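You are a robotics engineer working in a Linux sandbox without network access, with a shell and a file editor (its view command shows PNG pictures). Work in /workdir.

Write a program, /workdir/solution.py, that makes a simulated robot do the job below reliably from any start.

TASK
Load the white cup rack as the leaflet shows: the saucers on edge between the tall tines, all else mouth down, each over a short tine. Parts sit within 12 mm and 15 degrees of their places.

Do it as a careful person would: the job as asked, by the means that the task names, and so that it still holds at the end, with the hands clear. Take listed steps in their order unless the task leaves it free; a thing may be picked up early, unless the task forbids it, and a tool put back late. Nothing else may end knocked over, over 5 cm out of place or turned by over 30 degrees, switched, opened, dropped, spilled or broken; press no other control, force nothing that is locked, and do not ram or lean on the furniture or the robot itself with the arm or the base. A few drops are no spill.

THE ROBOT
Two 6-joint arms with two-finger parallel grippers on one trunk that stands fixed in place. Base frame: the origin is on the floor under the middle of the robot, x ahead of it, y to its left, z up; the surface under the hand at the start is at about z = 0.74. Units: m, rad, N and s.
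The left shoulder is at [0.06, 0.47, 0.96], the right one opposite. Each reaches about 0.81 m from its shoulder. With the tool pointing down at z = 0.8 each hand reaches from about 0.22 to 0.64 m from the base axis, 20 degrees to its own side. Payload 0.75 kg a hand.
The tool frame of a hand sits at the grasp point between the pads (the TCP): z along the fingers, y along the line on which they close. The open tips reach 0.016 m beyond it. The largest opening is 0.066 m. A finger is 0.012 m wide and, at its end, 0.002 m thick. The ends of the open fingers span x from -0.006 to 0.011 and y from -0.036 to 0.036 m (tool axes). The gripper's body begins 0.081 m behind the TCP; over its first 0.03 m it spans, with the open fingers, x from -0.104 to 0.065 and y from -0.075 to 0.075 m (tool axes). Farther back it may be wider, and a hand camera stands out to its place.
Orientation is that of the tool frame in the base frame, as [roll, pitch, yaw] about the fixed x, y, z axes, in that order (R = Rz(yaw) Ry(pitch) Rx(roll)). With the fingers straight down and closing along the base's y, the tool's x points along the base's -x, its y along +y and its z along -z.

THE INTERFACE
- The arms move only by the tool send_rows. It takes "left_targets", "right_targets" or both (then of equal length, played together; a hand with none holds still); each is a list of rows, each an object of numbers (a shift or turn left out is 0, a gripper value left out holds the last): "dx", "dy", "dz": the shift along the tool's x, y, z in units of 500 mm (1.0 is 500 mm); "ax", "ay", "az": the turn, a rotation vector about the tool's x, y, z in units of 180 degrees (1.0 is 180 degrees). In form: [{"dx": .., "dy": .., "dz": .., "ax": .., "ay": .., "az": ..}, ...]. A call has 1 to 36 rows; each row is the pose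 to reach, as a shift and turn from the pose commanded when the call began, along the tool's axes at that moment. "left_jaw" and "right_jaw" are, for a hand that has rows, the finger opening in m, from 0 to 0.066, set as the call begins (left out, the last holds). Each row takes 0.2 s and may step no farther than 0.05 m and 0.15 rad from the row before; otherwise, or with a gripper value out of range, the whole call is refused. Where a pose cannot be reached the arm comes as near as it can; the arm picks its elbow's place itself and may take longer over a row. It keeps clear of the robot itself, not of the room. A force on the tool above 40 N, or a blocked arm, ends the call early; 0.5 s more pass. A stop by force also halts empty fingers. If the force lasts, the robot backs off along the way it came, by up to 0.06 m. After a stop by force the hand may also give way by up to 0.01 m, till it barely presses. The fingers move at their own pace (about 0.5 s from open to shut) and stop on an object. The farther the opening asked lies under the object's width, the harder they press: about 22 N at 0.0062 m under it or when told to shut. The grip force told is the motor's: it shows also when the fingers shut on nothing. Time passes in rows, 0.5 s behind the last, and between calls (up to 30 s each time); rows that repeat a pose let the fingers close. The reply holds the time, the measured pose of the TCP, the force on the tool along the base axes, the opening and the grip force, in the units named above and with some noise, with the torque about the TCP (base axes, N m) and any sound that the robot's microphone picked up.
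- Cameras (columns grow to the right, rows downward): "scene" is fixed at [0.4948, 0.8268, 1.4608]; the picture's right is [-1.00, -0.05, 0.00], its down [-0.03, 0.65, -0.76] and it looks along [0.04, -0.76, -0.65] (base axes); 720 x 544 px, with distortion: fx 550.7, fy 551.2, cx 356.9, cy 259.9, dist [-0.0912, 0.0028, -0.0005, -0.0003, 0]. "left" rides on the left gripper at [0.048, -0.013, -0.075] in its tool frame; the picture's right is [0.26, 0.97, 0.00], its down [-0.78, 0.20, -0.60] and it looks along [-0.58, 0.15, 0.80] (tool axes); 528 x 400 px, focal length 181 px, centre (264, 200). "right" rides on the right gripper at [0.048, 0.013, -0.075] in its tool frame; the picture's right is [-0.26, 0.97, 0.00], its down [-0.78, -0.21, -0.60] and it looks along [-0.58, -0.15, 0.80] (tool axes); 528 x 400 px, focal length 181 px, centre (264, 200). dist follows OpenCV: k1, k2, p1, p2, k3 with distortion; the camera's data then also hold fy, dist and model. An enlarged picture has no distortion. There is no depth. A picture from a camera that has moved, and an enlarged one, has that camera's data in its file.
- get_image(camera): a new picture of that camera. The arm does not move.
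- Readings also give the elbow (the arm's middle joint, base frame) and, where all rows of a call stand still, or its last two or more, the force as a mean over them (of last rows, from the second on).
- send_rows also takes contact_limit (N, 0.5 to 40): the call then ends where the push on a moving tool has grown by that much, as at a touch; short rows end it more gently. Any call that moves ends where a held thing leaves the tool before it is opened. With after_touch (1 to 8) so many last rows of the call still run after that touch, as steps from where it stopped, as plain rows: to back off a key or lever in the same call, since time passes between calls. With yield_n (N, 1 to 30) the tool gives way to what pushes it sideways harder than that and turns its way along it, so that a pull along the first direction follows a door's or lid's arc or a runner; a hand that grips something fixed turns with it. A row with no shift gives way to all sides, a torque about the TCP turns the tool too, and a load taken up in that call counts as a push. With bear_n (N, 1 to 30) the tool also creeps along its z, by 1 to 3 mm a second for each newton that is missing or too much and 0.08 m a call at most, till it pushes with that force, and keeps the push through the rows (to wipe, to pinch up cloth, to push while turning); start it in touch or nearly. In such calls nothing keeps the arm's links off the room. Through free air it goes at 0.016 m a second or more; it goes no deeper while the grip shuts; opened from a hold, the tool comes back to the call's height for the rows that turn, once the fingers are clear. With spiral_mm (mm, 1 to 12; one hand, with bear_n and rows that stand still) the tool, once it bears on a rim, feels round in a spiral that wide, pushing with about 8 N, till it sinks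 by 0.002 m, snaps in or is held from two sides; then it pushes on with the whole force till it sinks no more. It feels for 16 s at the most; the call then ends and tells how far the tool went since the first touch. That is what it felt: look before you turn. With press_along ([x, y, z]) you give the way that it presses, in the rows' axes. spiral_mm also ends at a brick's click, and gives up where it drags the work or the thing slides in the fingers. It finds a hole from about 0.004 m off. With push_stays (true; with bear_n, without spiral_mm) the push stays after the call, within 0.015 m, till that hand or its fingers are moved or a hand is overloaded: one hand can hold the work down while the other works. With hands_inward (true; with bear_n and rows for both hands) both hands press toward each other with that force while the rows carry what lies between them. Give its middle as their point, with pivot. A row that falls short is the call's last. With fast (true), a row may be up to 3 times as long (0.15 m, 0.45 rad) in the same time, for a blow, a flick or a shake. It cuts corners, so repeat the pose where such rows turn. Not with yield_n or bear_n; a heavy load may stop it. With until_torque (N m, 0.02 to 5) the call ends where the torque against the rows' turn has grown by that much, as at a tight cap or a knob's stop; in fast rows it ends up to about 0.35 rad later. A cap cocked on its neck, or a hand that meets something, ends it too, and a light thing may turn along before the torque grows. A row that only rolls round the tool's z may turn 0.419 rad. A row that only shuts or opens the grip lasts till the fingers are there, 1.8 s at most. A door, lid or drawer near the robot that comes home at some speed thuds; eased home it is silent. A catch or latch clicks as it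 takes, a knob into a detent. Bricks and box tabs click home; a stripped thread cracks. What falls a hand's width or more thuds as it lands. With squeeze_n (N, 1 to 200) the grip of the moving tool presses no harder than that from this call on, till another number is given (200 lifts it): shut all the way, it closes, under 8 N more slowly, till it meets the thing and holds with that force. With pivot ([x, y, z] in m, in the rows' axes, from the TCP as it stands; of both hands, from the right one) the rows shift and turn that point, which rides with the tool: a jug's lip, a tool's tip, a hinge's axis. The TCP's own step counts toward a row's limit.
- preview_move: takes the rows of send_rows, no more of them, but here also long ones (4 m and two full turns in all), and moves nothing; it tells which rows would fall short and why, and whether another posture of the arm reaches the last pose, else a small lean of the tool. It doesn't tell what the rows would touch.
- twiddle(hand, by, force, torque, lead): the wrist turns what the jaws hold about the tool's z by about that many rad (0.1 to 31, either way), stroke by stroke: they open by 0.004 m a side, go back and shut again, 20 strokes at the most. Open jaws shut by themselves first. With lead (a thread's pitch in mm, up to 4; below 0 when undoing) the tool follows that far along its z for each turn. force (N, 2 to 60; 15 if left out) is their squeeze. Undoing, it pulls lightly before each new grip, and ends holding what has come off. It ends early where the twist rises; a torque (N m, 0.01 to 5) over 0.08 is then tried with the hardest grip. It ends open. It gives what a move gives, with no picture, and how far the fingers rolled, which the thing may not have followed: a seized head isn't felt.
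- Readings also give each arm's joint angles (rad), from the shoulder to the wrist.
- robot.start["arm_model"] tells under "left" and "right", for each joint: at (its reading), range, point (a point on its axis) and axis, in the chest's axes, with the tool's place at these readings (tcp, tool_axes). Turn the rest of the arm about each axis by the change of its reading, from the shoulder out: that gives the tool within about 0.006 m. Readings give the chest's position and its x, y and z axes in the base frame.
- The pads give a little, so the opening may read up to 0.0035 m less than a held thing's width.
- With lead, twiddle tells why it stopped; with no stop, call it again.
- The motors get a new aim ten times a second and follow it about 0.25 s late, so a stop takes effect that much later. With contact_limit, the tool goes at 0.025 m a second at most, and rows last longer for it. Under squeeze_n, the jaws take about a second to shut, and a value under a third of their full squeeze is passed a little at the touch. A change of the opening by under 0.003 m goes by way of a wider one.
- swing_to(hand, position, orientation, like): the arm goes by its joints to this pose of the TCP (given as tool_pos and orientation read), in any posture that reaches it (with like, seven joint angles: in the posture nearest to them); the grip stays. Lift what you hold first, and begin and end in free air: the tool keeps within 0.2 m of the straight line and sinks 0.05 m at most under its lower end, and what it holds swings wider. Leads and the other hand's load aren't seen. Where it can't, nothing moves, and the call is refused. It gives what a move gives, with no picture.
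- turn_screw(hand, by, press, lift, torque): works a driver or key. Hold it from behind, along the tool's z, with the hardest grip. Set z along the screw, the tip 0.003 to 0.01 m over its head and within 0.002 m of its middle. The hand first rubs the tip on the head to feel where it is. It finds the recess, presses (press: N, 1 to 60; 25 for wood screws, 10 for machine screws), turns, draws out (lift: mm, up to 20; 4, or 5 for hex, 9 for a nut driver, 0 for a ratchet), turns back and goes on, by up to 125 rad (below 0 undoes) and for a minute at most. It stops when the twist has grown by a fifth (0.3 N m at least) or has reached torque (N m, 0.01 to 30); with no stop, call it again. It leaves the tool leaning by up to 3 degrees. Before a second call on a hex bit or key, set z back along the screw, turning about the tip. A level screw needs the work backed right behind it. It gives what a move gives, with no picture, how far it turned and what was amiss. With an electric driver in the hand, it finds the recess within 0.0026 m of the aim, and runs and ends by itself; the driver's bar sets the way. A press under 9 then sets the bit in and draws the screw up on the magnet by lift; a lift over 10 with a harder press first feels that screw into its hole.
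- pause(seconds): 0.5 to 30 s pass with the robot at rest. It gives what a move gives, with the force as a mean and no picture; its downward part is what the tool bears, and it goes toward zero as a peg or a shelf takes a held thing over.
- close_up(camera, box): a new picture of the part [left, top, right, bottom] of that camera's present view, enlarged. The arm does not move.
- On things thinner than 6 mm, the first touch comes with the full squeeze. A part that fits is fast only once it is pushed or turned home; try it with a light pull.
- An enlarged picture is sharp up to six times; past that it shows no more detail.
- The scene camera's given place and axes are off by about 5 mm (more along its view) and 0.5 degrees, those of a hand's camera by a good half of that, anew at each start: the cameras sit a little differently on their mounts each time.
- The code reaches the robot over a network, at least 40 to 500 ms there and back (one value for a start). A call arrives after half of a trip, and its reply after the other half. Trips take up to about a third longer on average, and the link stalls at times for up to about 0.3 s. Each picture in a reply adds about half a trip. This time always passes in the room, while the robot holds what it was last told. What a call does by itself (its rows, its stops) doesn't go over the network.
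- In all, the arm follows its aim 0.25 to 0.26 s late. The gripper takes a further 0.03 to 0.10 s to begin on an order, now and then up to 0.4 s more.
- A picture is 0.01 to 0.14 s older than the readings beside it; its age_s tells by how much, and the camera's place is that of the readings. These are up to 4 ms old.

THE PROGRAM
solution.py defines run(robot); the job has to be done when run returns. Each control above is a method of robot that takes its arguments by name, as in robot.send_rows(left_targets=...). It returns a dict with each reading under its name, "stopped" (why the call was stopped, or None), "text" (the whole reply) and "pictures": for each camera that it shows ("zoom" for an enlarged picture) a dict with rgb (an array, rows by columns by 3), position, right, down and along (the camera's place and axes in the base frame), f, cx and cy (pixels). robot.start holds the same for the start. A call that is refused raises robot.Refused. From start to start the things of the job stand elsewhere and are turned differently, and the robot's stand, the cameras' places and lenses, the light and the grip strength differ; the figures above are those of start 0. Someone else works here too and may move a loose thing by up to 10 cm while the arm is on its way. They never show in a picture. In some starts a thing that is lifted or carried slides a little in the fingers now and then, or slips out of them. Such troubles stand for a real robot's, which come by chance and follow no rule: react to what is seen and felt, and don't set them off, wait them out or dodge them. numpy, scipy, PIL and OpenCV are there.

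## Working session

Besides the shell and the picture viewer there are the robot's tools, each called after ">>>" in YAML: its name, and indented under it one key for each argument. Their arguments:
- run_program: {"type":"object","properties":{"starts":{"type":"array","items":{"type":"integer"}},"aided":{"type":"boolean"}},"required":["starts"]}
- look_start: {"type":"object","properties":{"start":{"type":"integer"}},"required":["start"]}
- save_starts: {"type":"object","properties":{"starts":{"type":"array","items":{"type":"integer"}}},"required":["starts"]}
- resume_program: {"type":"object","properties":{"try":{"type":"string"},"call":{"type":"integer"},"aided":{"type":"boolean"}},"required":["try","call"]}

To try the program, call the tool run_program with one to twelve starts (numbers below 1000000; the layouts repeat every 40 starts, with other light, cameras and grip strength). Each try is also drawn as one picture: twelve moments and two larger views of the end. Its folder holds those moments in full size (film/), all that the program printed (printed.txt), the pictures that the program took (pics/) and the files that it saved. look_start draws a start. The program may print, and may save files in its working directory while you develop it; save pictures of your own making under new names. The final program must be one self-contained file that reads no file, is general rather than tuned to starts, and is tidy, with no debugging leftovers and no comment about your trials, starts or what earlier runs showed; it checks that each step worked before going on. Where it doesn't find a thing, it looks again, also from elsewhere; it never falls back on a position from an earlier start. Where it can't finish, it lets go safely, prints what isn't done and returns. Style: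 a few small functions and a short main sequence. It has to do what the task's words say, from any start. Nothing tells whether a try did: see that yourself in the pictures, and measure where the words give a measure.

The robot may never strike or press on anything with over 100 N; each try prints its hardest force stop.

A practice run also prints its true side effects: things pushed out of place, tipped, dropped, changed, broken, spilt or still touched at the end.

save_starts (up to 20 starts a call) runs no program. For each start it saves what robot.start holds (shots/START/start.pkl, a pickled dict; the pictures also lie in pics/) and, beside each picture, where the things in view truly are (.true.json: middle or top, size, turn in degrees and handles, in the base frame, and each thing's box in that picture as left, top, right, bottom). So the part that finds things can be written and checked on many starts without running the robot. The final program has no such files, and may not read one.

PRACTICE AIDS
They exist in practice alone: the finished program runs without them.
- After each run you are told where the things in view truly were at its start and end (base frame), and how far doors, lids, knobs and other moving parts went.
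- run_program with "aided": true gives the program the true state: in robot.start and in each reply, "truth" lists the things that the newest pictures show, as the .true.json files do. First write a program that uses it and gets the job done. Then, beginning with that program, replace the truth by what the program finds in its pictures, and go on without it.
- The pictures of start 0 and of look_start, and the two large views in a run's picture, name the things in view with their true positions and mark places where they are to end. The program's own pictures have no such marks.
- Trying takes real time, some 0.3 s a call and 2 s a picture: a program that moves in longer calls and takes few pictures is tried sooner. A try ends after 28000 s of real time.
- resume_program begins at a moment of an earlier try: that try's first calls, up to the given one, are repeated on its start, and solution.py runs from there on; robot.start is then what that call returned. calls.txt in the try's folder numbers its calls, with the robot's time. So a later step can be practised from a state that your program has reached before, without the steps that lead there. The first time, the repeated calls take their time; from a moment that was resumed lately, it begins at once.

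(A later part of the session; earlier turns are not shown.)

```bash
cd /workdir; cat src/10_geom.py src/20_view.py src/25_hand.py src/30_arm.py
```

```text
"""Load the cup rack: saucers into the slots, cups, glasses and egg cups mouth down over their tines."""
from functools import cache
from itertools import product

import cv2
import numpy as np
from scipy.optimize import least_squares
from scipy.spatial import cKDTree
from scipy.spatial.transform import Rotation

X, Y, Z = np.eye(3)


class Trouble(Exception):
    """A step did not work."""


# ---------------------------------------------------------------- geometry; most of it works on stacks, too

def length(v):
    return np.linalg.norm(v, axis=-1)


def unit(v):
    return np.asarray(v) / length(v)[..., None]


def turn(vector):
    """Rotation matrix of a rotation vector."""
    vector = np.array(vector, float)
    return Rotation.from_rotvec(vector.reshape(-1, 3)).as_matrix().reshape(vector.shape + (3,))


def turn_of(matrix):
    return Rotation.from_matrix(matrix).as_rotvec()


def angle(a, b):
    return np.arccos(np.clip((unit(a) * unit(b)).sum(-1), -1, 1))


def pose(rotation, position=(0, 0, 0)):
    out = np.zeros(np.broadcast_shapes(np.shape(rotation)[:-2], np.shape(position)[:-1]) + (4, 4))
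    out[..., :3, :3], out[..., :3, 3], out[..., 3, 3] = rotation, position, 1
    return out


def spun(axis, angles):
    """Poses turned about an axis."""
    return pose(turn(np.multiply.outer(angles, axis)))


def small(six):
    """Pose of a shift and a rotation vector."""
    return pose(turn(six[..., 3:]), six[..., :3])


def frame(position, z, y):
    """Pose with the given z axis and its y axis as near to y as can be."""
    z, y = np.broadcast_arrays(unit(z), y)
    x = unit(np.cross(y, z))
    return pose(np.stack([x, np.cross(z, x), z], -1), position)


def moved(by):
    return pose(np.eye(3), by)


def shifted(where, by):
    return pose(where[..., :3, :3], where[..., :3, 3] + by)


def backed(tool, by):
    """A tool pose drawn back along its fingers."""
    return shifted(tool, -by * tool[..., :3, 2])


def apply(where, points):
    origin = where[..., :3, 3] if np.ndim(points) == 1 else where[..., None, :3, 3]
    return np.asarray(points) @ np.swapaxes(where[..., :3, :3], -1, -2) + origin


def inverse(where):
    return np.linalg.inv(where)


def between(a, b, step, step_turn):
    """Evenly spaced poses from a (left out) to b."""
    shift, spin = b[:3, 3] - a[:3, 3], turn_of(b[:3, :3] @ a[:3, :3].T)
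    count = int(np.ceil(max(length(shift) / step, length(spin) / step_turn, 1)))
    share = np.arange(1, count + 1)[:, None] / count
    return pose(turn(spin * share) @ a[:3, :3], a[:3, 3] + shift * share)


def pairs(a, b):
    """Each pose of a times each of b."""
    return (np.reshape(a, (-1, 1, 4, 4)) @ np.reshape(b, (1, -1, 4, 4))).reshape(-1, 4, 4)


def grid(*values):
    return np.array(list(product(*values)), float)


def shortfall(value, wanted):
    """A cost that is 0 from the wanted value up and 1 at a value of 0."""
    return np.maximum(0, 1 - value / wanted) ** 2


def circle(count):
    return np.arange(count) * 2 * np.pi / count


def ring(count):
    """Unit vectors round the z axis."""
    return np.column_stack([np.cos(circle(count)), np.sin(circle(count)), np.zeros(count)])


def segment(a, b, spacing):
    return np.linspace(a, b, int(length(np.subtract(b, a)) / spacing) + 2)


def box(low, high, spacing):
    """Points on the faces of a box."""
    points = grid(*(segment([a], [b], spacing)[:, 0] for a, b in zip(low, high)))
    return points[(np.isclose(points, low) | np.isclose(points, high)).any(1)]

# ---------------------------------------------------------------- pictures

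class View:
    """A hand camera's picture and its pose: `told` as read, `pose` as believed."""

    def __init__(self, picture):
        self.rgb = picture["rgb"]
        self.focal, self.centre = picture["f"], np.array([picture["cx"], picture["cy"]])
        self.told = self.pose = frame(picture["position"], picture["along"], picture["down"])
        self.hidden, self.layers = np.zeros(self.rgb.shape[:2], bool), {}

    def hide(self, parts):
        """Note the pixels that these convex parts may cover."""
        mask = self.hidden.astype(np.uint8)
        for part in parts:
            part = part[(part - self.pose[:3, 3]) @ self.pose[:3, 2] > 0.012]
            if len(part) > 2:
                hull = cv2.convexHull(self.project(part).round().astype(np.int32))
                cv2.fillConvexPoly(mask, hull, 1)
                cv2.polylines(mask, [hull], True, 1, int(self.focal / 30))
        self.hidden = mask > 0

    def project(self, points, camera=None):
        """Pixels of points; those behind the camera fall far outside the picture."""
        local = apply(inverse(self.pose if camera is None else camera), points)
        return self.centre + self.focal * local[..., :2] / np.maximum(local[..., 2:], 1e-4)

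    def on_plane(self, pixels, height):
        """Where the rays of these pixels meet a level plane."""
        rays = np.column_stack([(pixels - self.centre) / self.focal, np.ones(len(pixels))]) @ self.pose[:3, :3].T
        return self.pose[:3, 3] + rays * (height - self.pose[2, 3]) / np.minimum(rays[:, 2:], -1e-3)

    def holds(self, pixels, margin=2):
        return ((pixels > margin) & (pixels < np.array(self.rgb.shape[1::-1]) - 1 - margin)).all(-1)

    def scale(self, points):
        """Pixels per metre at these points."""
        return self.focal / np.maximum((points - self.pose[:3, 3]) @ self.pose[:3, 2], 0.02)

    def chroma(self, blur):
        """Logarithms of the red, green and blue layers."""
        return np.moveaxis(np.log(cv2.GaussianBlur(self.rgb.astype(np.float32), (0, 0), blur) + 8), 2, 0)


def sample(layers, pixels):
    """Values of a picture's layers at a table of pixels; NaN outside the picture."""
    parts = np.array_split(np.clip(pixels, -9, 9999).astype(np.float32), len(pixels) // 30000 + 1)
    values = np.vstack([cv2.remap(layers, part, None, cv2.INTER_LINEAR, borderValue=[np.nan] * 3) for part in parts])
    return values.reshape(pixels.shape[:2] + layers.shape[2:])


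# ---------------------------------------------------------------- the gripper's shape

OPEN = 0.066
PAD = np.array([0.0025, 0, 0.008])  # middle of the pads in the tool's frame
FINGER = np.array([[16, -3, 8, 0, 2.5], [0, -6, 11, 0.5, 9], [-20, -13, 17, 2, 19], [-40, -22, 27, 3, 29],
                   [-50, -26, 31, 4, 30], [-76, -19, 22, 6, 28]]) / 1000  # z, x from and to, y inside and outside
BODY_BOXES = np.array([[[-22, -77, -102], [24, 77, -77]], [[24, -26, -94], [58, 26, -73]],
                       [[-36, -24, -230], [24, 24, -102]], [[-111, -22, -142], [-36, 22, -96]]]) / 1000
BODY = [box(low, high, 0.013) for low, high in BODY_BOXES]


def finger_points():
    """Points on the surface of a finger whose inner face lies at y = 0."""
    points = []
    for z in np.r_[np.arange(0.016, -0.03, -0.005), np.arange(-0.036, -0.077, -0.008)]:
        left, right, inner, outer = (np.interp(-z, -FINGER[:, 0], column) for column in FINGER.T[1:])
        corners = np.array([[left, inner, z], [right, inner, z], [right, outer, z], [left, outer, z]])
        points += [segment(a, b, 0.007)[1:] for a, b in zip(corners, np.roll(corners, 1, 0))]
    return np.vstack(points)


FINGER_POINTS = finger_points()


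def gripper(opening):
    """Points on each of the gripper's convex parts, the fingers first."""
    return [(FINGER_POINTS + Y * opening / 2) * [1, side, 1] for side in (1, -1)] + BODY

# ---------------------------------------------------------------- arms

UPPER_ARM, FOREARM, HAND, ELBOW_BEND = 0.30594, 0.3, 0.1997, 0.1974
PLAY = np.array([0.0035, 0.0, 0.008, 0.005, 0.005, 0.004])  # by which friction holds each joint back
FOREARM_POINTS = box([-0.03, -0.04, -FOREARM], [0.03, 0.04, 0.02], 0.03)
NIMBLE = np.array([1, 0, 1, 1, 1, 1])
BLOCKED = 0.007  # an arm that stays farther from its goal has met something
JOINT_STEP = np.array([0.06, 0.06, 0.08, 0.12, 0.12, 0.13])


class Arm:
    """One arm. Its poses are true ones: the joint readings corrected by the calibrated offsets."""

    def __init__(self, robot, side):
        self.robot, self.side, self.sign = robot, side, 1 if side == "left" else -1
        model = robot.start["arm_model"][side]
        self.shoulder = np.add(robot.start["chest position"], model["point"][1])
        self.range = np.delete(model["range"], 2, 0)
        self.limits = self.range + [0.12, -0.12]
        self.limits[1, 1] = self.range[1, 1]
        self.limits[2, 0], self.limits[4] = 0.42, (0.25, 1.9)  # neither a straight elbow nor a straight wrist
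        self.offset, self.load = np.zeros(6), None
        self.read(robot.start)
        self.wish, self.aim, self.way, self.trim = self.joints, self.reading.copy(), np.zeros(6), np.zeros(6)
        self.wide = View(robot.start["pictures"][side])
        self.told_mount = self.mount = inverse(self.forward(self.reading)) @ self.wide.told

    def wrist(self, q):
        waist = shifted(spun(Z, -self.sign * q[..., 0]), self.shoulder)
        elbow = waist @ spun(Y, q[..., 1] + ELBOW_BEND) @ moved(UPPER_ARM * Z)
        return elbow @ spun(Y, q[..., 2] - ELBOW_BEND) @ moved(FOREARM * Z) @ spun(Z, -self.sign * q[..., 3])

    def forward(self, q):
        """Tool pose at these joint angles."""
        return backed(self.wrist(q) @ spun(Y, q[..., 4]) @ spun(Z, -self.sign * q[..., 5]), -HAND)

    def points(self, q, opening, load=None):
        """Points on the gripper, the thing in it and the forearm at these joint angles."""
        hand = np.vstack(gripper(opening) + ([apply(load.grip, load.kind.surface)] if load else []))
        return np.concatenate([apply(self.forward(q), hand), apply(self.wrist(q), FOREARM_POINTS)], -2)

    def solve(self, tool):
        """Joint angles for a tool pose, the elbow up and the wrist bent the usual way."""
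        wrist = backed(tool, HAND)[..., :3, 3] - self.shoulder
        far, heading, slope = length(wrist), np.arctan2(wrist[..., 1], wrist[..., 0]), angle(wrist, Z)
        upper = slope - np.arccos(np.minimum(1, (UPPER_ARM ** 2 + far ** 2 - FOREARM ** 2) / (2 * UPPER_ARM * far)))
        lower = slope + np.arccos(np.minimum(1, (FOREARM ** 2 + far ** 2 - UPPER_ARM ** 2) / (2 * FOREARM * far)))
        m = spun(Y, -lower) @ spun(Z, -heading) @ tool
        return np.stack([-self.sign * heading, upper - ELBOW_BEND, lower - upper + ELBOW_BEND,
                         -self.sign * np.arctan2(m[..., 1, 2], m[..., 0, 2]), np.arccos(m[..., 2, 2].clip(-1, 1)),
                         -self.sign * np.arctan2(m[..., 2, 1], -m[..., 2, 0])], -1)

    def ease(self, *tools):
        """By how much the joints keep off their limits on a short way through these poses; below 0 if they do not."""
        q = np.array([self.solve(tool) for tool in tools])
        room = np.minimum(q - self.limits[:, 0], self.limits[:, 1] - q).min((0, -1))
        return np.where(np.ptp(q, axis=0).max(-1) < 1.5, room, -1)

    def read(self, reply):
        self.reply, self.width = reply, reply[self.side + "_width"]
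        self.reading = np.delete(reply[self.side + "_joint angles"], 2)

    @property
    def joints(self):
        return self.reading + self.offset

    @property
    def pose(self):
        return self.forward(self.joints)

    def lead(self, q):
        """The command that brings the joints to q: it leads them on their present way, most when lifting."""
        reach = length((self.forward(q)[:3, 3] - self.shoulder)[:2])
        aim = q - self.offset + self.trim + PLAY * self.way
        aim[1:3] += [-0.015 - 0.045 * reach if self.way[1] < 0 else -0.007, -0.004]
        aim[2] = max(aim[2], 0.3)
        return aim.clip(*(self.range + [0.003, -0.003]).T)

    def follow(self, path, jaw=None, shoulder=None):
        """Send the arm along these true joint angles; `shoulder` is a command for that joint to keep."""
        poses, last = [self.forward(self.aim)], self.joints
        for q in path:
            moving = np.abs(q - last) > 0.004
            self.way, last = np.where(moving, np.sign(q - last), self.way), np.where(moving, q, last)
            self.wish, self.aim = q, self.lead(q)
            self.aim[1] = self.aim[1] if shoulder is None else shoulder
            poses += list(between(poses[-1], self.forward(self.aim), 0.048, 0.145))
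        self.send(poses + poses[-1:], jaw)

    def send(self, poses, jaw=None):
        """Command these poses; the first is the one commanded last."""
        for first in range(0, len(poses) - 1, 36):
            steps = inverse(poses[first]) @ poses[first + 1:first + 37]
            rows = [dict(zip(("dx", "dy", "dz", "ax", "ay", "az"), row))
                    for row in np.column_stack([steps[:, :3, 3] / 0.5, turn_of(steps[:, :3, :3]) / np.pi]).tolist()]
            order = {self.side + "_targets": rows} | ({} if jaw is None else {self.side + "_jaw": float(jaw)})
            self.read(self.robot.send_rows(**order))
            if self.reply["stopped"]:
                self.aim, self.way, self.trim = self.reading.copy(), np.zeros(6), np.zeros(6)
                raise Trouble(f"the {self.side} arm was stopped: {self.reply['stopped']}")

    def line(self, *goals):
        """Move the tool straight from pose to pose."""
        legs = [between(start, goal, 0.015, 0.06) for start, goal in zip((self.pose, *goals), goals)]
        self.follow(self.solve(np.vstack(legs)))

    def swing(self, *postures, jaw=None):
        """Move joint by joint through these postures."""
        self.trim = np.zeros(6)
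        self.follow(joint_path(self.joints, *postures), jaw)

    def miss(self, goal):
        return length(goal[:3, 3] - self.pose[:3, 3])

    def settle(self, goal, within=0.002):
        """Correct what is left of a move. The shoulder sticks too much for that, so the other joints make up for it."""
        def misses(change):
            tool = self.forward(self.joints + NIMBLE * change)
            return np.r_[tool[:3, 3] - goal[:3, 3], 0.05 * turn_of(tool[:3, :3] @ goal[:3, :3].T), 0.02 * change]

        for _ in range(3):
            before, shoulder = self.miss(goal), self.aim[1]
            if before < within:
                break
            self.trim += 0.7 * NIMBLE * (self.wish - self.joints).clip(-0.03, 0.03)
            self.follow([self.joints + NIMBLE * least_squares(misses, np.zeros(6), max_nfev=5).x], shoulder=shoulder)
            if self.miss(goal) > max(0.8 * before, BLOCKED):
                break

    def jaw(self, opening, rest=4):
        self.send([self.forward(self.aim)] * (rest + 1), opening)

    def camera(self, view, offset=None, mount=None):
        """True pose of the hand's camera when a picture was taken."""
        q = self.solve(view.told @ inverse(self.told_mount))
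        return self.forward(q + (self.offset if offset is None else offset)) @ (self.mount if mount is None else mount)

    def look(self, at=None):
        """A picture of the hand's camera; enlarged to the part that shows some points, if these are given."""
        if at is None:
            view = View(self.robot.get_image(camera=self.side)["pictures"][self.side])
        else:
            pixels, full = self.wide.project(at, self.pose @ self.mount), np.array(self.wide.rgb.shape[1::-1])
            size = full * np.clip((np.ptp(pixels, axis=0) / full).max(), 0.25, 0.7)
            corner = np.clip((pixels.min(0) + pixels.max(0) - size) / 2, 0, full - size)
            reply = self.robot.close_up(camera=self.side, box=np.r_[corner, corner + size].tolist())
            view = View(reply["pictures"]["zoom"])
        view.pose = self.camera(view)
        view.hide([apply(view.pose @ inverse(self.mount), part) for part in gripper(self.width)[:3]])
        return view


def joint_path(*postures):
    """Small, even steps of the joints from the first posture (left out) through the others."""
    return np.vstack([np.linspace(a, b, int(np.abs((b - a) / JOINT_STEP).max()) + 2)[1:]
                      for a, b in zip(postures, postures[1:])])
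```

```bash
cd /workdir; cat src/40_rack.py src/50_calib.py src/55_things.py src/58_fit.py
```

```text
# ---------------------------------------------------------------- the rack as a measuring rule

MAT, WIRE = 0.748, 0.004  # the mat's height; a wire's thickness
HANDLE = np.array([-0.1415, 0, 0.056])
SLOTS = 12.5 + 45 * np.arange(4)


def rack_points(wires, spacing):
    """Points along wires given by their ends in millimetres, and the wires' directions there."""
    lines = [segment(a, b, spacing) for a, b in np.array(wires) / 1000]
    return np.vstack(lines), np.vstack([[unit(line[-1] - line[0])] * len(line) for line in lines])


FLOOR = [((16.5 * i, -175, 6), (16.5 * i, 175, 6)) for i in range(-8, 9)]
FLOOR += [((-130, 45.5 * i, 2), (130, 45.5 * i, 2)) for i in range(-4, 5)]
RIMS = [((-134, y, z), (134, y, z)) for y in (-186.3, 186.3) for z in (28, 52)]
RIMS += [((x, -180, z), (x, 180, z)) for x in (-140.2, 140.2) for z in (28, 52)]
TALL_TINES = [((x, y + side, 30), (x, y + side, 86)) for x in (49.5, 99) for y in SLOTS for side in (-10.1, 10.1)]
SHORT_TINES = [((x, y, 6), (x, y, 43)) for x in (-99, -33, 33, 99) for y in (-142, -65, 53.5, 141.5) if min(x, y) < 0]
RAILS = [((x, -5, 22), (x, 165, 22)) for x in (39, 110)] + [((-140, -68, 59), (-140, 68, 59))]
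WIRES, WIRE_WAYS = rack_points(FLOOR + RIMS + TALL_TINES, 0.0085)
RACK = rack_points(FLOOR + RIMS + TALL_TINES + SHORT_TINES + RAILS, 0.004)[0]


def match_wires(view, camera, search):
    """Wire points seen within `search` metres of where a camera at that pose in the rack's frame expects them.

    Gives their indices, their pixels, the wires' normals in the picture and the wires' widths there."""
    pixels = view.project(WIRES, camera)
    index = np.flatnonzero(view.holds(pixels, 4))
    if not len(index):
        return [], None, None, None
    points, pixels = WIRES[index], pixels[index]
    sideways = unit(np.cross(WIRE_WAYS[index], points - camera[:3, 3]))
    normals = unit(view.project(points + WIRE_WAYS[index] * 1e-3, camera) - pixels + 1e-9)[:, ::-1] * [1, -1]
    widths = np.abs(((view.project(points + sideways * WIRE, camera) - pixels) * normals).sum(1))[:, None]
    steps = np.linspace(-1, 1, 41) * search / WIRE * widths
    white = view.rgb.min(2).astype(np.float32)
    left, *core, right = [sample(white, pixels[:, None] + normals[:, None] * (steps + o)[..., None])
                          for o in (-np.maximum(0.9 * widths, 2), -0.3 * widths, 0.3 * widths,
                                    np.maximum(0.9 * widths, 2))]
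    ridge = np.nan_to_num(np.mean(core, 0) - (left + right) / 2)
    rows, best = np.arange(len(index)), ridge.argmax(1)
    clear = (ridge - 0.2 * np.minimum(left, right) - 0.6 * np.abs(left - right))[rows, best] > 6
    good = clear & (best > 0) & (best < 40)
    return index[good], (pixels + normals * steps[rows, best][:, None])[good], normals[good], widths[good, 0]


def fit_rack(view, camera, searches=(0.006, 0.004, 0.0025)):
    """Refine a camera's pose in the rack's frame; also gives how many wire points agree."""
    for search in searches:
        index, pixels, normals, widths = match_wires(view, camera, search)
        if len(index) < 40:
            return camera, 0

        def misses(d):
            off = ((view.project(WIRES[index], camera @ small(d)) - pixels) * normals).sum(1)
            return np.r_[off * WIRE / widths, 0.1 * d[:3]] * 1000

        fit = least_squares(misses, np.zeros(6), loss="cauchy", f_scale=150 * search, x_scale=0.01, max_nfev=10)
        camera = camera @ small(fit.x)
    return camera, (np.abs(fit.fun[:-3]) < 0.8).sum()


def handle_blobs(view):
    """Pixels of the largest blue patches, the bluest first; one of them may be the rack's handle."""
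    red, green, blue = view.chroma(0.7)
    for level in (0.6, 0.42, 0.25):
        mask = (blue - red > level) & (blue - green > level / 2) & (blue > 3.8)
        _, labels, stats, _ = cv2.connectedComponentsWithStats(mask.astype(np.uint8))
        largest = 1 + np.argsort(-stats[1:, cv2.CC_STAT_AREA])[:3]
        yield from (np.argwhere(labels == i)[:, ::-1] for i in largest if stats[i, cv2.CC_STAT_AREA] > 40)


def rack_by_handle(view, blob):
    """Rough pose of the rack if this patch is its handle, else None."""
    points = view.on_plane(blob, MAT + HANDLE[2])
    _, _, (along, across) = np.linalg.svd(points[:, :2] - points[:, :2].mean(0), full_matrices=False)
    span = points[:, :2] @ along
    if not 0.1 < np.ptp(span) < 0.19:
        return None
    middle = along * (span.min() + span.max()) / 2 + across * np.median(points[:, :2] @ across)
    return frame(np.r_[middle, MAT + HANDLE[2]], Z, np.r_[along * np.sign(along[1]), 0]) @ moved(-HANDLE)


def lock_rack(view):
    """The camera's pose in the rack's frame, sought round the handle; and how many wire points agree."""
    lines = cv2.morphologyEx(view.rgb.min(2), cv2.MORPH_TOPHAT, np.ones((9, 9), np.uint8)).clip(0, 80)
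    lines = lines.astype(np.float32)
    lines = cv2.GaussianBlur(lines, (0, 0), 1.0) - 0.8 * cv2.GaussianBlur(lines, (0, 0), 5)
    trials = grid(*[np.linspace(-1, 1, 9)] * 4) * [0.1, 0.1, 0.06, 0.12]
    spins, fits = turn(trials[:, :3]), [(None, 0)]
    for rack in (rack_by_handle(view, blob) for blob in handle_blobs(view)):
        if rack is None or max(agreed for _, agreed in fits) > 300:
            continue
        camera = inverse(rack) @ view.pose
        seen = (WIRES[::5] - HANDLE) @ spins + (HANDLE - camera[:3, 3]) * (1 + trials[:, 3, None, None])
        score = np.nansum(sample(lines, view.project(seen, pose(camera[:3, :3]))), 1)
        for best in np.argsort(-score)[:3]:
            place = HANDLE + spins[best] @ (camera[:3, 3] - HANDLE) * (1 + trials[best, 3])
            fits.append(fit_rack(view, pose(spins[best] @ camera[:3, :3], place), (0.008, 0.006, 0.004, 0.0025)))
    return max(fits, key=lambda fit: fit[1])

# ---------------------------------------------------------------- calibration

MARKS = grid((-0.12, 0.12), (-0.16, 0.16), [0.02])
DOUBT = np.r_[[0.05] * 6, 0.003, 0.003, 0.008, [0.006] * 3]  # of the joints' offsets and the camera's mount


def resting(arm):
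    return frame([0.3, arm.sign * 0.4, 1.06], -Z, Y)


def gazes(arm, target, distances, slopes):
    """Reachable tool poses from which the camera sees a point clear of its own fingers."""
    distance, slope, around, roll = grid(distances, np.radians(slopes), circle(16), circle(12)).T
    eyes = shifted(spun(Z, around) @ spun(Y, -np.pi / 2 - slope) @ spun(Z, roll), target)
    tools = backed(eyes, distance[:, None]) @ spun(Y, 0.1) @ moved(-arm.mount[:3, 3])
    return tools[arm.ease(tools) > 0.1]


def most_varied(postures, count):
    """Some of the postures, as far apart as can be."""
    scaled = postures / (postures.std(0) + 0.05)
    chosen = [length(scaled - scaled.mean(0)).argmin()]
    while len(chosen) < count:
        chosen.append(length(scaled[:, None] - scaled[chosen]).min(1).argmax())
    return sorted(postures[chosen], key=lambda q: q[5])


def fit_arms(arms, rack, sights):
    """Fit both arms' offsets, their cameras' mounts and the rack's place to each arm's (view, camera in rack).

    Gives the rack's pose and how many of each arm's views agree with the fit."""
    def unpack(x):
        own = {arm: (d[:6], arm.told_mount @ small(d[6:])) for arm, d in zip(arms, x[:24].reshape(2, 12) * DOUBT)}
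        return own, pose(turn(x[27] * Z), [x[24], x[25], MAT + 0.003 * x[26]])

    def misses(x):
        own, place = unpack(x)
        racks = [arm.forward(joints[arm] + own[arm][0]) @ own[arm][1] @ seen[arm] for arm in arms]
        return [(apply(inverse(place) @ each, MARKS) - MARKS) * 1000 for each in racks]

    if min(len(each) for each in sights.values()) < 3:
        return rack, [0, 0]
    joints = {arm: arm.solve([view.told for view, _ in sights[arm]] @ inverse(arm.told_mount)) for arm in arms}
    seen = {arm: inverse([camera for _, camera in sights[arm]]) for arm in arms}
    x = np.r_[np.zeros(24), rack[:2, 3], 0, turn_of(rack[:3, :3])[2]]
    for tolerance in (8, 3, 1.5):
        x = least_squares(lambda x: np.r_[np.vstack(misses(x)).ravel(), 0.7 * x[:24], x[26]], x, loss="cauchy",
                          f_scale=tolerance, x_scale="jac", max_nfev=12).x
    own, rack = unpack(x)
    for arm in arms:
        arm.offset, arm.mount = own[arm]
    return rack, [(np.abs(each).max((1, 2)) < 4).sum() for each in misses(x)]


def find_rack(arms):
    """Look for the rack from one place after another; gives its rough pose."""
    for (x, y, z), arm in product([(0.31, 0.1, 1.07), (0.42, 0.2, 1.06), (0.36, 0.3, 1.15)], arms):
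        arm.swing(arm.solve(frame([x, arm.sign * y, z], -Z, Y)))
        view = arm.look()
        arm.swing(arm.solve(resting(arm)))
        camera, agreed = lock_rack(view)
        if agreed > 250:
            rack = view.pose @ inverse(camera)
            return pose(turn(turn_of(rack[:3, :3])[2] * Z), np.r_[rack[:2, 3], MAT])
    raise Trouble("the rack was not found")


def look_round(arm, rack, count):
    """Pictures of the rack from many postures, all well above the table."""
    tools = gazes(arm, apply(rack, [-0.04, 0, 0]), (0.32, 0.39, 0.46), (35, 50, 65, 80))
    views = []
    for posture in most_varied(arm.solve(tools[(tools[:, 2, 3] > 0.99) & (tools[:, 1, 3] > -0.35)]), count):
        arm.swing(posture)
        views.append(arm.look())
    arm.swing(arm.solve(resting(arm)))
    return views


def calibrate(arms):
    """Learn how the arms truly stand by looking at the rack; gives the rack's pose and the pictures."""
    for arm in arms:
        arm.swing(arm.solve(resting(arm)), jaw=OPEN)
    rack = find_rack(arms)
    for count in (12, 18, 24):
        views = {arm: look_round(arm, rack, count) for arm in arms}
        for sight in (lambda view: lock_rack(view), lambda view: fit_rack(view, inverse(rack) @ view.pose)):
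            fits = {arm: [(view, *sight(view)) for view in views[arm]] for arm in arms}
            rack, agreeing = fit_arms(arms, rack, {arm: [fit[:2] for fit in fits[arm] if fit[2] > 250] for arm in arms})
            for arm in arms:
                for view in views[arm]:
                    view.pose = arm.camera(view)
        if min(agreeing) >= 8:
            return rack, sum(views.values(), [])
    raise Trouble("the arms could not be calibrated on the rack")

# ---------------------------------------------------------------- the things

def teal(red, green, blue):
    return [(0.6 * green + 0.4 * blue - red).clip(-0.05, 0.55) / 0.25]


def yellow(red, green, blue):
    return [(0.3 * red + 0.7 * green - blue).clip(0.3, 1.4) / 0.4]


def glassy(red, green, blue):
    """The glass's faint tint as it shows on grey and on wood, and how much like wood a pixel is."""
    on_grey = green - 0.6 * red - 0.4 * blue
    gaudy = cv2.dilate(np.uint8(on_grey > 0.22), np.ones((7, 7))) > 0
    return np.where(gaudy, np.nan, [on_grey / 0.03, (0.5 * green + 0.25 * blue - red) / 0.08, red - blue])


def paper(red, green, blue):
    return [cv2.morphologyEx(blue, cv2.MORPH_CLOSE, np.ones((5, 5))) / 0.3]


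class Leaflet:
    """The board that leans behind the rack; its frame lies at the middle of its foot."""
    colour, band = staticmethod(paper), 1.0
    hull = apply(spun(Y, 0.495), grid([0], (-0.21, 0.21), (0, 0.303)))
    surface = apply(spun(Y, 0.495), box([0, -0.21, 0], [0.012, 0.21, 0.303], 0.006))


class Kind:
    """A sort of thing, round about the z axis of its frame, which points from its middle to its mouth.

    `grips` are tool poses in that frame and `grip_costs` tell how poor they are. `places` are its poses in the rack,
    `way_in` the shifts from a place through which it is lowered there. `rests` are the ways in which it may stand or
    lie: poses, by how much these may be turned, and how likely that is."""

    def __init__(self, name, colour, profile, places, pads, costs):
        self.name, self.colour, self.places = name, colour, places
        self.radii, self.heights = np.array(profile).T / 1000
        self.radius, self.height = self.radii.max(), np.ptp(self.heights)
        self.hull = np.vstack([ring(24) * r + Z * h for r, h in zip(self.radii, self.heights)])
        corners = np.column_stack([np.r_[0, self.radii, 0], np.pad(self.heights, 1, "edge")])
        section = np.vstack([segment(a, b, 0.006)[1:] for a, b in zip(corners, corners[1:])])
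        self.surface = np.vstack([ring(int(r / 0.0009) + 1) * r + Z * h for r, h in section])
        self.grips, self.grip_costs = pairs(pads, spun(Z, [0, np.pi]) @ moved(-PAD)), np.repeat(costs, 2)

    def set_on(self, level, poses):
        return shifted(poses, np.outer(level - apply(poses, self.hull)[..., 2].min(1), Z))


class Beaker(Kind):
    """Held across its body, from any side and at one of three heights."""
    band, step, opening, narrowest = 1.0, 0.01, OPEN, 0.025
    rests = [(spun(Y, [0]), 0, 0.05), (spun(Z, circle(12)) @ spun(Y, 1.47), 0.3 * Z, 0), (spun(Y, [np.pi]), 0, -0.03)]
    way_in = [(0, 0, 0.075), (0, 0, 0.03), (0, 0, 0.002)]

    def __init__(self, name, colour, profile, heights, tines):
        places = [frame([x / 1000, y / 1000, 0.008 + profile[-1][1] / 1000], -Z, Y) for x, y in tines]
        slant, height = grid(np.linspace(0, np.pi, 13), heights).T
        pads = frame(np.outer(height / 1000, Z), -Z, Y) @ spun(Y, slant)
        beyond = (heights[1] - height) * np.cos(slant)
        super().__init__(name, colour, profile, places, pads, 0.3 * (height != heights[1]) + 0.05 * beyond.clip(0))
        self.release = 2 * self.radius + 0.004


class Saucer(Kind):
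    """Pinched at its sloping rim. Only the rim's edge is coloured, so that is its outline."""
    band, step, opening, narrowest, release = 0.0015, 0.005, 0.022, 0.002, 0.016
    rests = [(spun(Z, [0, -0.2, 0.2]) @ spun(X, np.pi / 2), 0.07, 0)]
    way_in = [(0, 0.006, 0.09), (0, 0.006, 0.058), (0, 0, 0.035), (0, 0, 0.001)]
    pinch = frame([0.041, 0, 0.0016], [-1, 0, -0.21], Z)

    def __init__(self):
        slant = np.radians(np.arange(-45, 46, 15))
        super().__init__("saucer", teal, [(32, -7), (57.5, 4), (57.5, 7)],
                         [frame([0.0743, y / 1000, 0.069], -Y, X) for y in SLOTS], self.pinch @ spun(Y, slant),
                         1.5 * slant ** 2)
        self.hull = self.hull[24:]


SAUCER = Saucer()
CUP = Beaker("espresso cup", teal, [(21, -27), (25.5, 0), (27.5, 27)], (-10, 2, 14), grid((-33, -99), (53.5, 141.5)))
GLASS = Beaker("shot glass", glassy, [(16.8, -30), (23, 30)], (-13, 0, 13), grid((99, 33), (-65, -142)))
EGG_CUP = Beaker("egg cup", yellow, [(18.4, -22), (23.4, 22)], (-8, 1, 10), grid((-33, -99), (-65, -142)))
SAUCER.neighbours, CUP.neighbours, GLASS.neighbours, EGG_CUP.neighbours = [CUP], [], [EGG_CUP], []
KINDS = SAUCER, CUP, GLASS, EGG_CUP  # in the leaflet's order


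class Thing:
    """One thing: its pose, and its pose in the tool's frame while it is held."""

    def __init__(self, kind, where, seen):
        self.kind, self.pose, self.seen, self.grip, self.loaded = kind, where, seen, None, False

    @property
    def middle(self):
        return self.pose[:3, 3]


# ---------------------------------------------------------------- finding things by their outlines

def tint(view, colour, blur):
    """Layers that tell how much each pixel has of a colour, in units of a clear contrast."""
    if (colour, blur) not in view.layers:
        layers = np.dstack(colour(*view.chroma(0.6)))
        known = np.float32(~view.hidden & np.isfinite(layers[..., 0]))[..., None]
        soft = cv2.GaussianBlur(np.dstack([np.nan_to_num(layers) * known, known]).astype(np.float32), (0, 0), blur)
        view.layers[colour, blur] = soft[..., :-1] / np.where(soft[..., -1:] > 0.7, soft[..., -1:], np.nan)
    return view.layers[colour, blur]


def outlines(view, kind, poses, count):
    """Evenly spaced pixels round the outline of a thing at each of these poses, and the outward normals."""
    pixels = view.project(apply(poses, kind.hull)).astype(np.float32)
    outmost = (np.float32(ring(count * 2 // 3)[:, :2]) @ pixels.swapaxes(1, 2)).argmax(2)
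    corners = np.take_along_axis(pixels, np.c_[outmost, outmost[:, 0]][..., None], 1)
    way = np.cumsum(length(np.diff(corners, axis=1, prepend=corners[:, :1])) + 1e-3, 1, float)
    rows = 2 * np.arange(len(poses))[:, None]
    points = np.interp(rows + np.arange(count) / count, (rows + way / way[:, -1:]).ravel(), (corners @ [1, 1j]).ravel())
    normals = np.exp(1j * np.angle(np.roll(points, -1, 1) - np.roll(points, 1, 1))) * -1j
    return [np.stack([each.real, each.imag], -1) for each in (points, normals)]


def near_side(view, poses, normals):
    """Which bits of a disc's outline belong to the half of its edge that faces the camera."""
    middle, axis = poses[:, :3, 3], poses[:, :3, 2]
    toward = np.cross(axis, np.cross(view.pose[:3, 3] - middle, axis))
    return (normals * (view.project(middle + 0.1 * toward) - view.project(middle))[:, None]).sum(2) > 0


def fitness(views, kind, poses, reach=0.003, unseen=0):
    """How well the pictures show a thing at each of these poses, from -1 to 1: the contrast across its outline.

    The more of the outline is hidden, the nearer this comes to `unseen`."""
    poses, votes = np.reshape(poses, (-1, 4, 4)), []
    for view in views:
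        pixels, normals = outlines(view, kind, poses, 24 if reach > 0.004 else 48)
        scale = view.scale(poses[:, :3, 3])[:, None, None]
        layers = tint(view, kind.colour, np.clip(round(0.3 * reach * np.median(scale)), 0.6, 6))
        within, without = (sample(layers, pixels + side * normals * np.maximum(depth * scale, 0.8))
                           for side, depth in ((-1, min(reach, kind.band)), (1, reach)))
        contrast = (within - without).T
        if kind is GLASS:
            contrast[0] = np.where((without.T[2] > 0.37) & (contrast[2] > -0.4), contrast[1], contrast[0])
        if kind is SAUCER:
            contrast[0] = np.where(near_side(view, poses, normals).T, 2 * contrast[0], np.nan)
        votes.append(np.tanh(contrast[0]))
    votes = np.vstack(votes)
    return (np.nansum(votes, 0) + 0.2 * len(votes) * unseen) / (np.isfinite(votes).sum(0) + 0.2 * len(votes))


def refine(views, kind, guess, shift, spin, axes=np.eye(3), stay=0, sizes=(0.6,)):
    """The pose near a guess that suits the pictures best, sought so far along and about the given axes.

    Clouds of trial poses, one of each size, move and shrink toward their best members. With `stay`, each centimetre or
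    15 degrees from the guess has to gain that much fitness."""
    def poses(steps):
        return pose(turn(steps[:, 3:] * spin @ axes.T) @ guess[:3, :3], guess[:3, 3] + steps[:, :3] * shift @ axes.T)

    def scores(trials, reach):
        away = length(trials[:, :3, 3] - guess[:3, 3]) / 0.01 + angle(trials[:, :3, 2], guess[:3, 2]) / 0.26
        return fitness(views, kind, trials, reach) - stay * away

    random, ends = np.random.default_rng(0), []
    for size in sizes:
        middle, spread = np.zeros(6), size ** 2 * np.eye(6)
        for reach in np.geomspace(np.clip(size * np.max(shift), 0.002, 0.012), 0.0005, 11).clip(0.0015):
            steps = random.multivariate_normal(np.zeros(6), spread, 80)
            best = steps[np.argsort(-scores(poses(middle + steps), reach))[:12]]
            middle, spread = middle + best.mean(0), 0.3 * spread + 0.7 * best.T @ best / len(best)
        ends.append(middle)
    ends = poses(np.array(ends))
    return ends[scores(ends, 0.002).argmax()]


def at_rest(views, kind, spot, level):
    """The thing that stands or lies at a spot, in the way that suits the pictures best."""
    near, poses = moved(spot * (X + Y) + grid(*[np.linspace(-1, 1, 5) * kind.step] * 2, [0])), []
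    for guesses, spin, _ in kind.rests:
        rough = pairs(near, kind.set_on(level, guesses))
        best = rough[fitness(views, kind, rough, 0.006).argmax()]
        poses.append(refine(views, kind, best, [0.007, 0.007, 0.004], spin))
    seen = fitness(views, kind, poses)
    best = np.argmax(seen + [likely for _, _, likely in kind.rests])
    return Thing(kind, poses[best], seen[best])


def detect(views, kind, spots, level):
    """Things of a kind that rest at or between these spots of a surface."""
    rough = pairs(moved(spots * (X + Y)), kind.set_on(level, np.vstack([each[:6:2] for each, _, _ in kind.rests[:2]])))
    scores = np.hstack([fitness(views, kind, part, 0.009) for part in np.array_split(rough, len(rough) // 3000 + 1)])
    things = []
    while scores.max() > 0.3 and len(things) < 9:
        spot = rough[scores.argmax(), :3, 3]
        things.append(at_rest(views, kind, spot, level))
        for middle in (spot, things[-1].middle):
            scores[length(rough[:, :2, 3] - middle[:2]) < 0.033] = -1
    return [thing for thing in things if thing.seen > 0.4]


def find_leaflet(views, rack):
    spots = grid(np.arange(0.18, 0.45, 0.02), np.arange(-0.3, 0.3, 0.02), [-0.008])
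    rough = rack @ pairs(moved(spots), spun(Z, np.linspace(-0.6, 0.6, 9)))
    views = [view for view in views if view.holds(view.project(apply(rack, [0.33, 0, 0.1])))]
    return refine(views, Leaflet, rough[fitness(views, Leaflet, rough, 0.02).argmax()], [0.02, 0.02, 0], 0.1 * Z)
```

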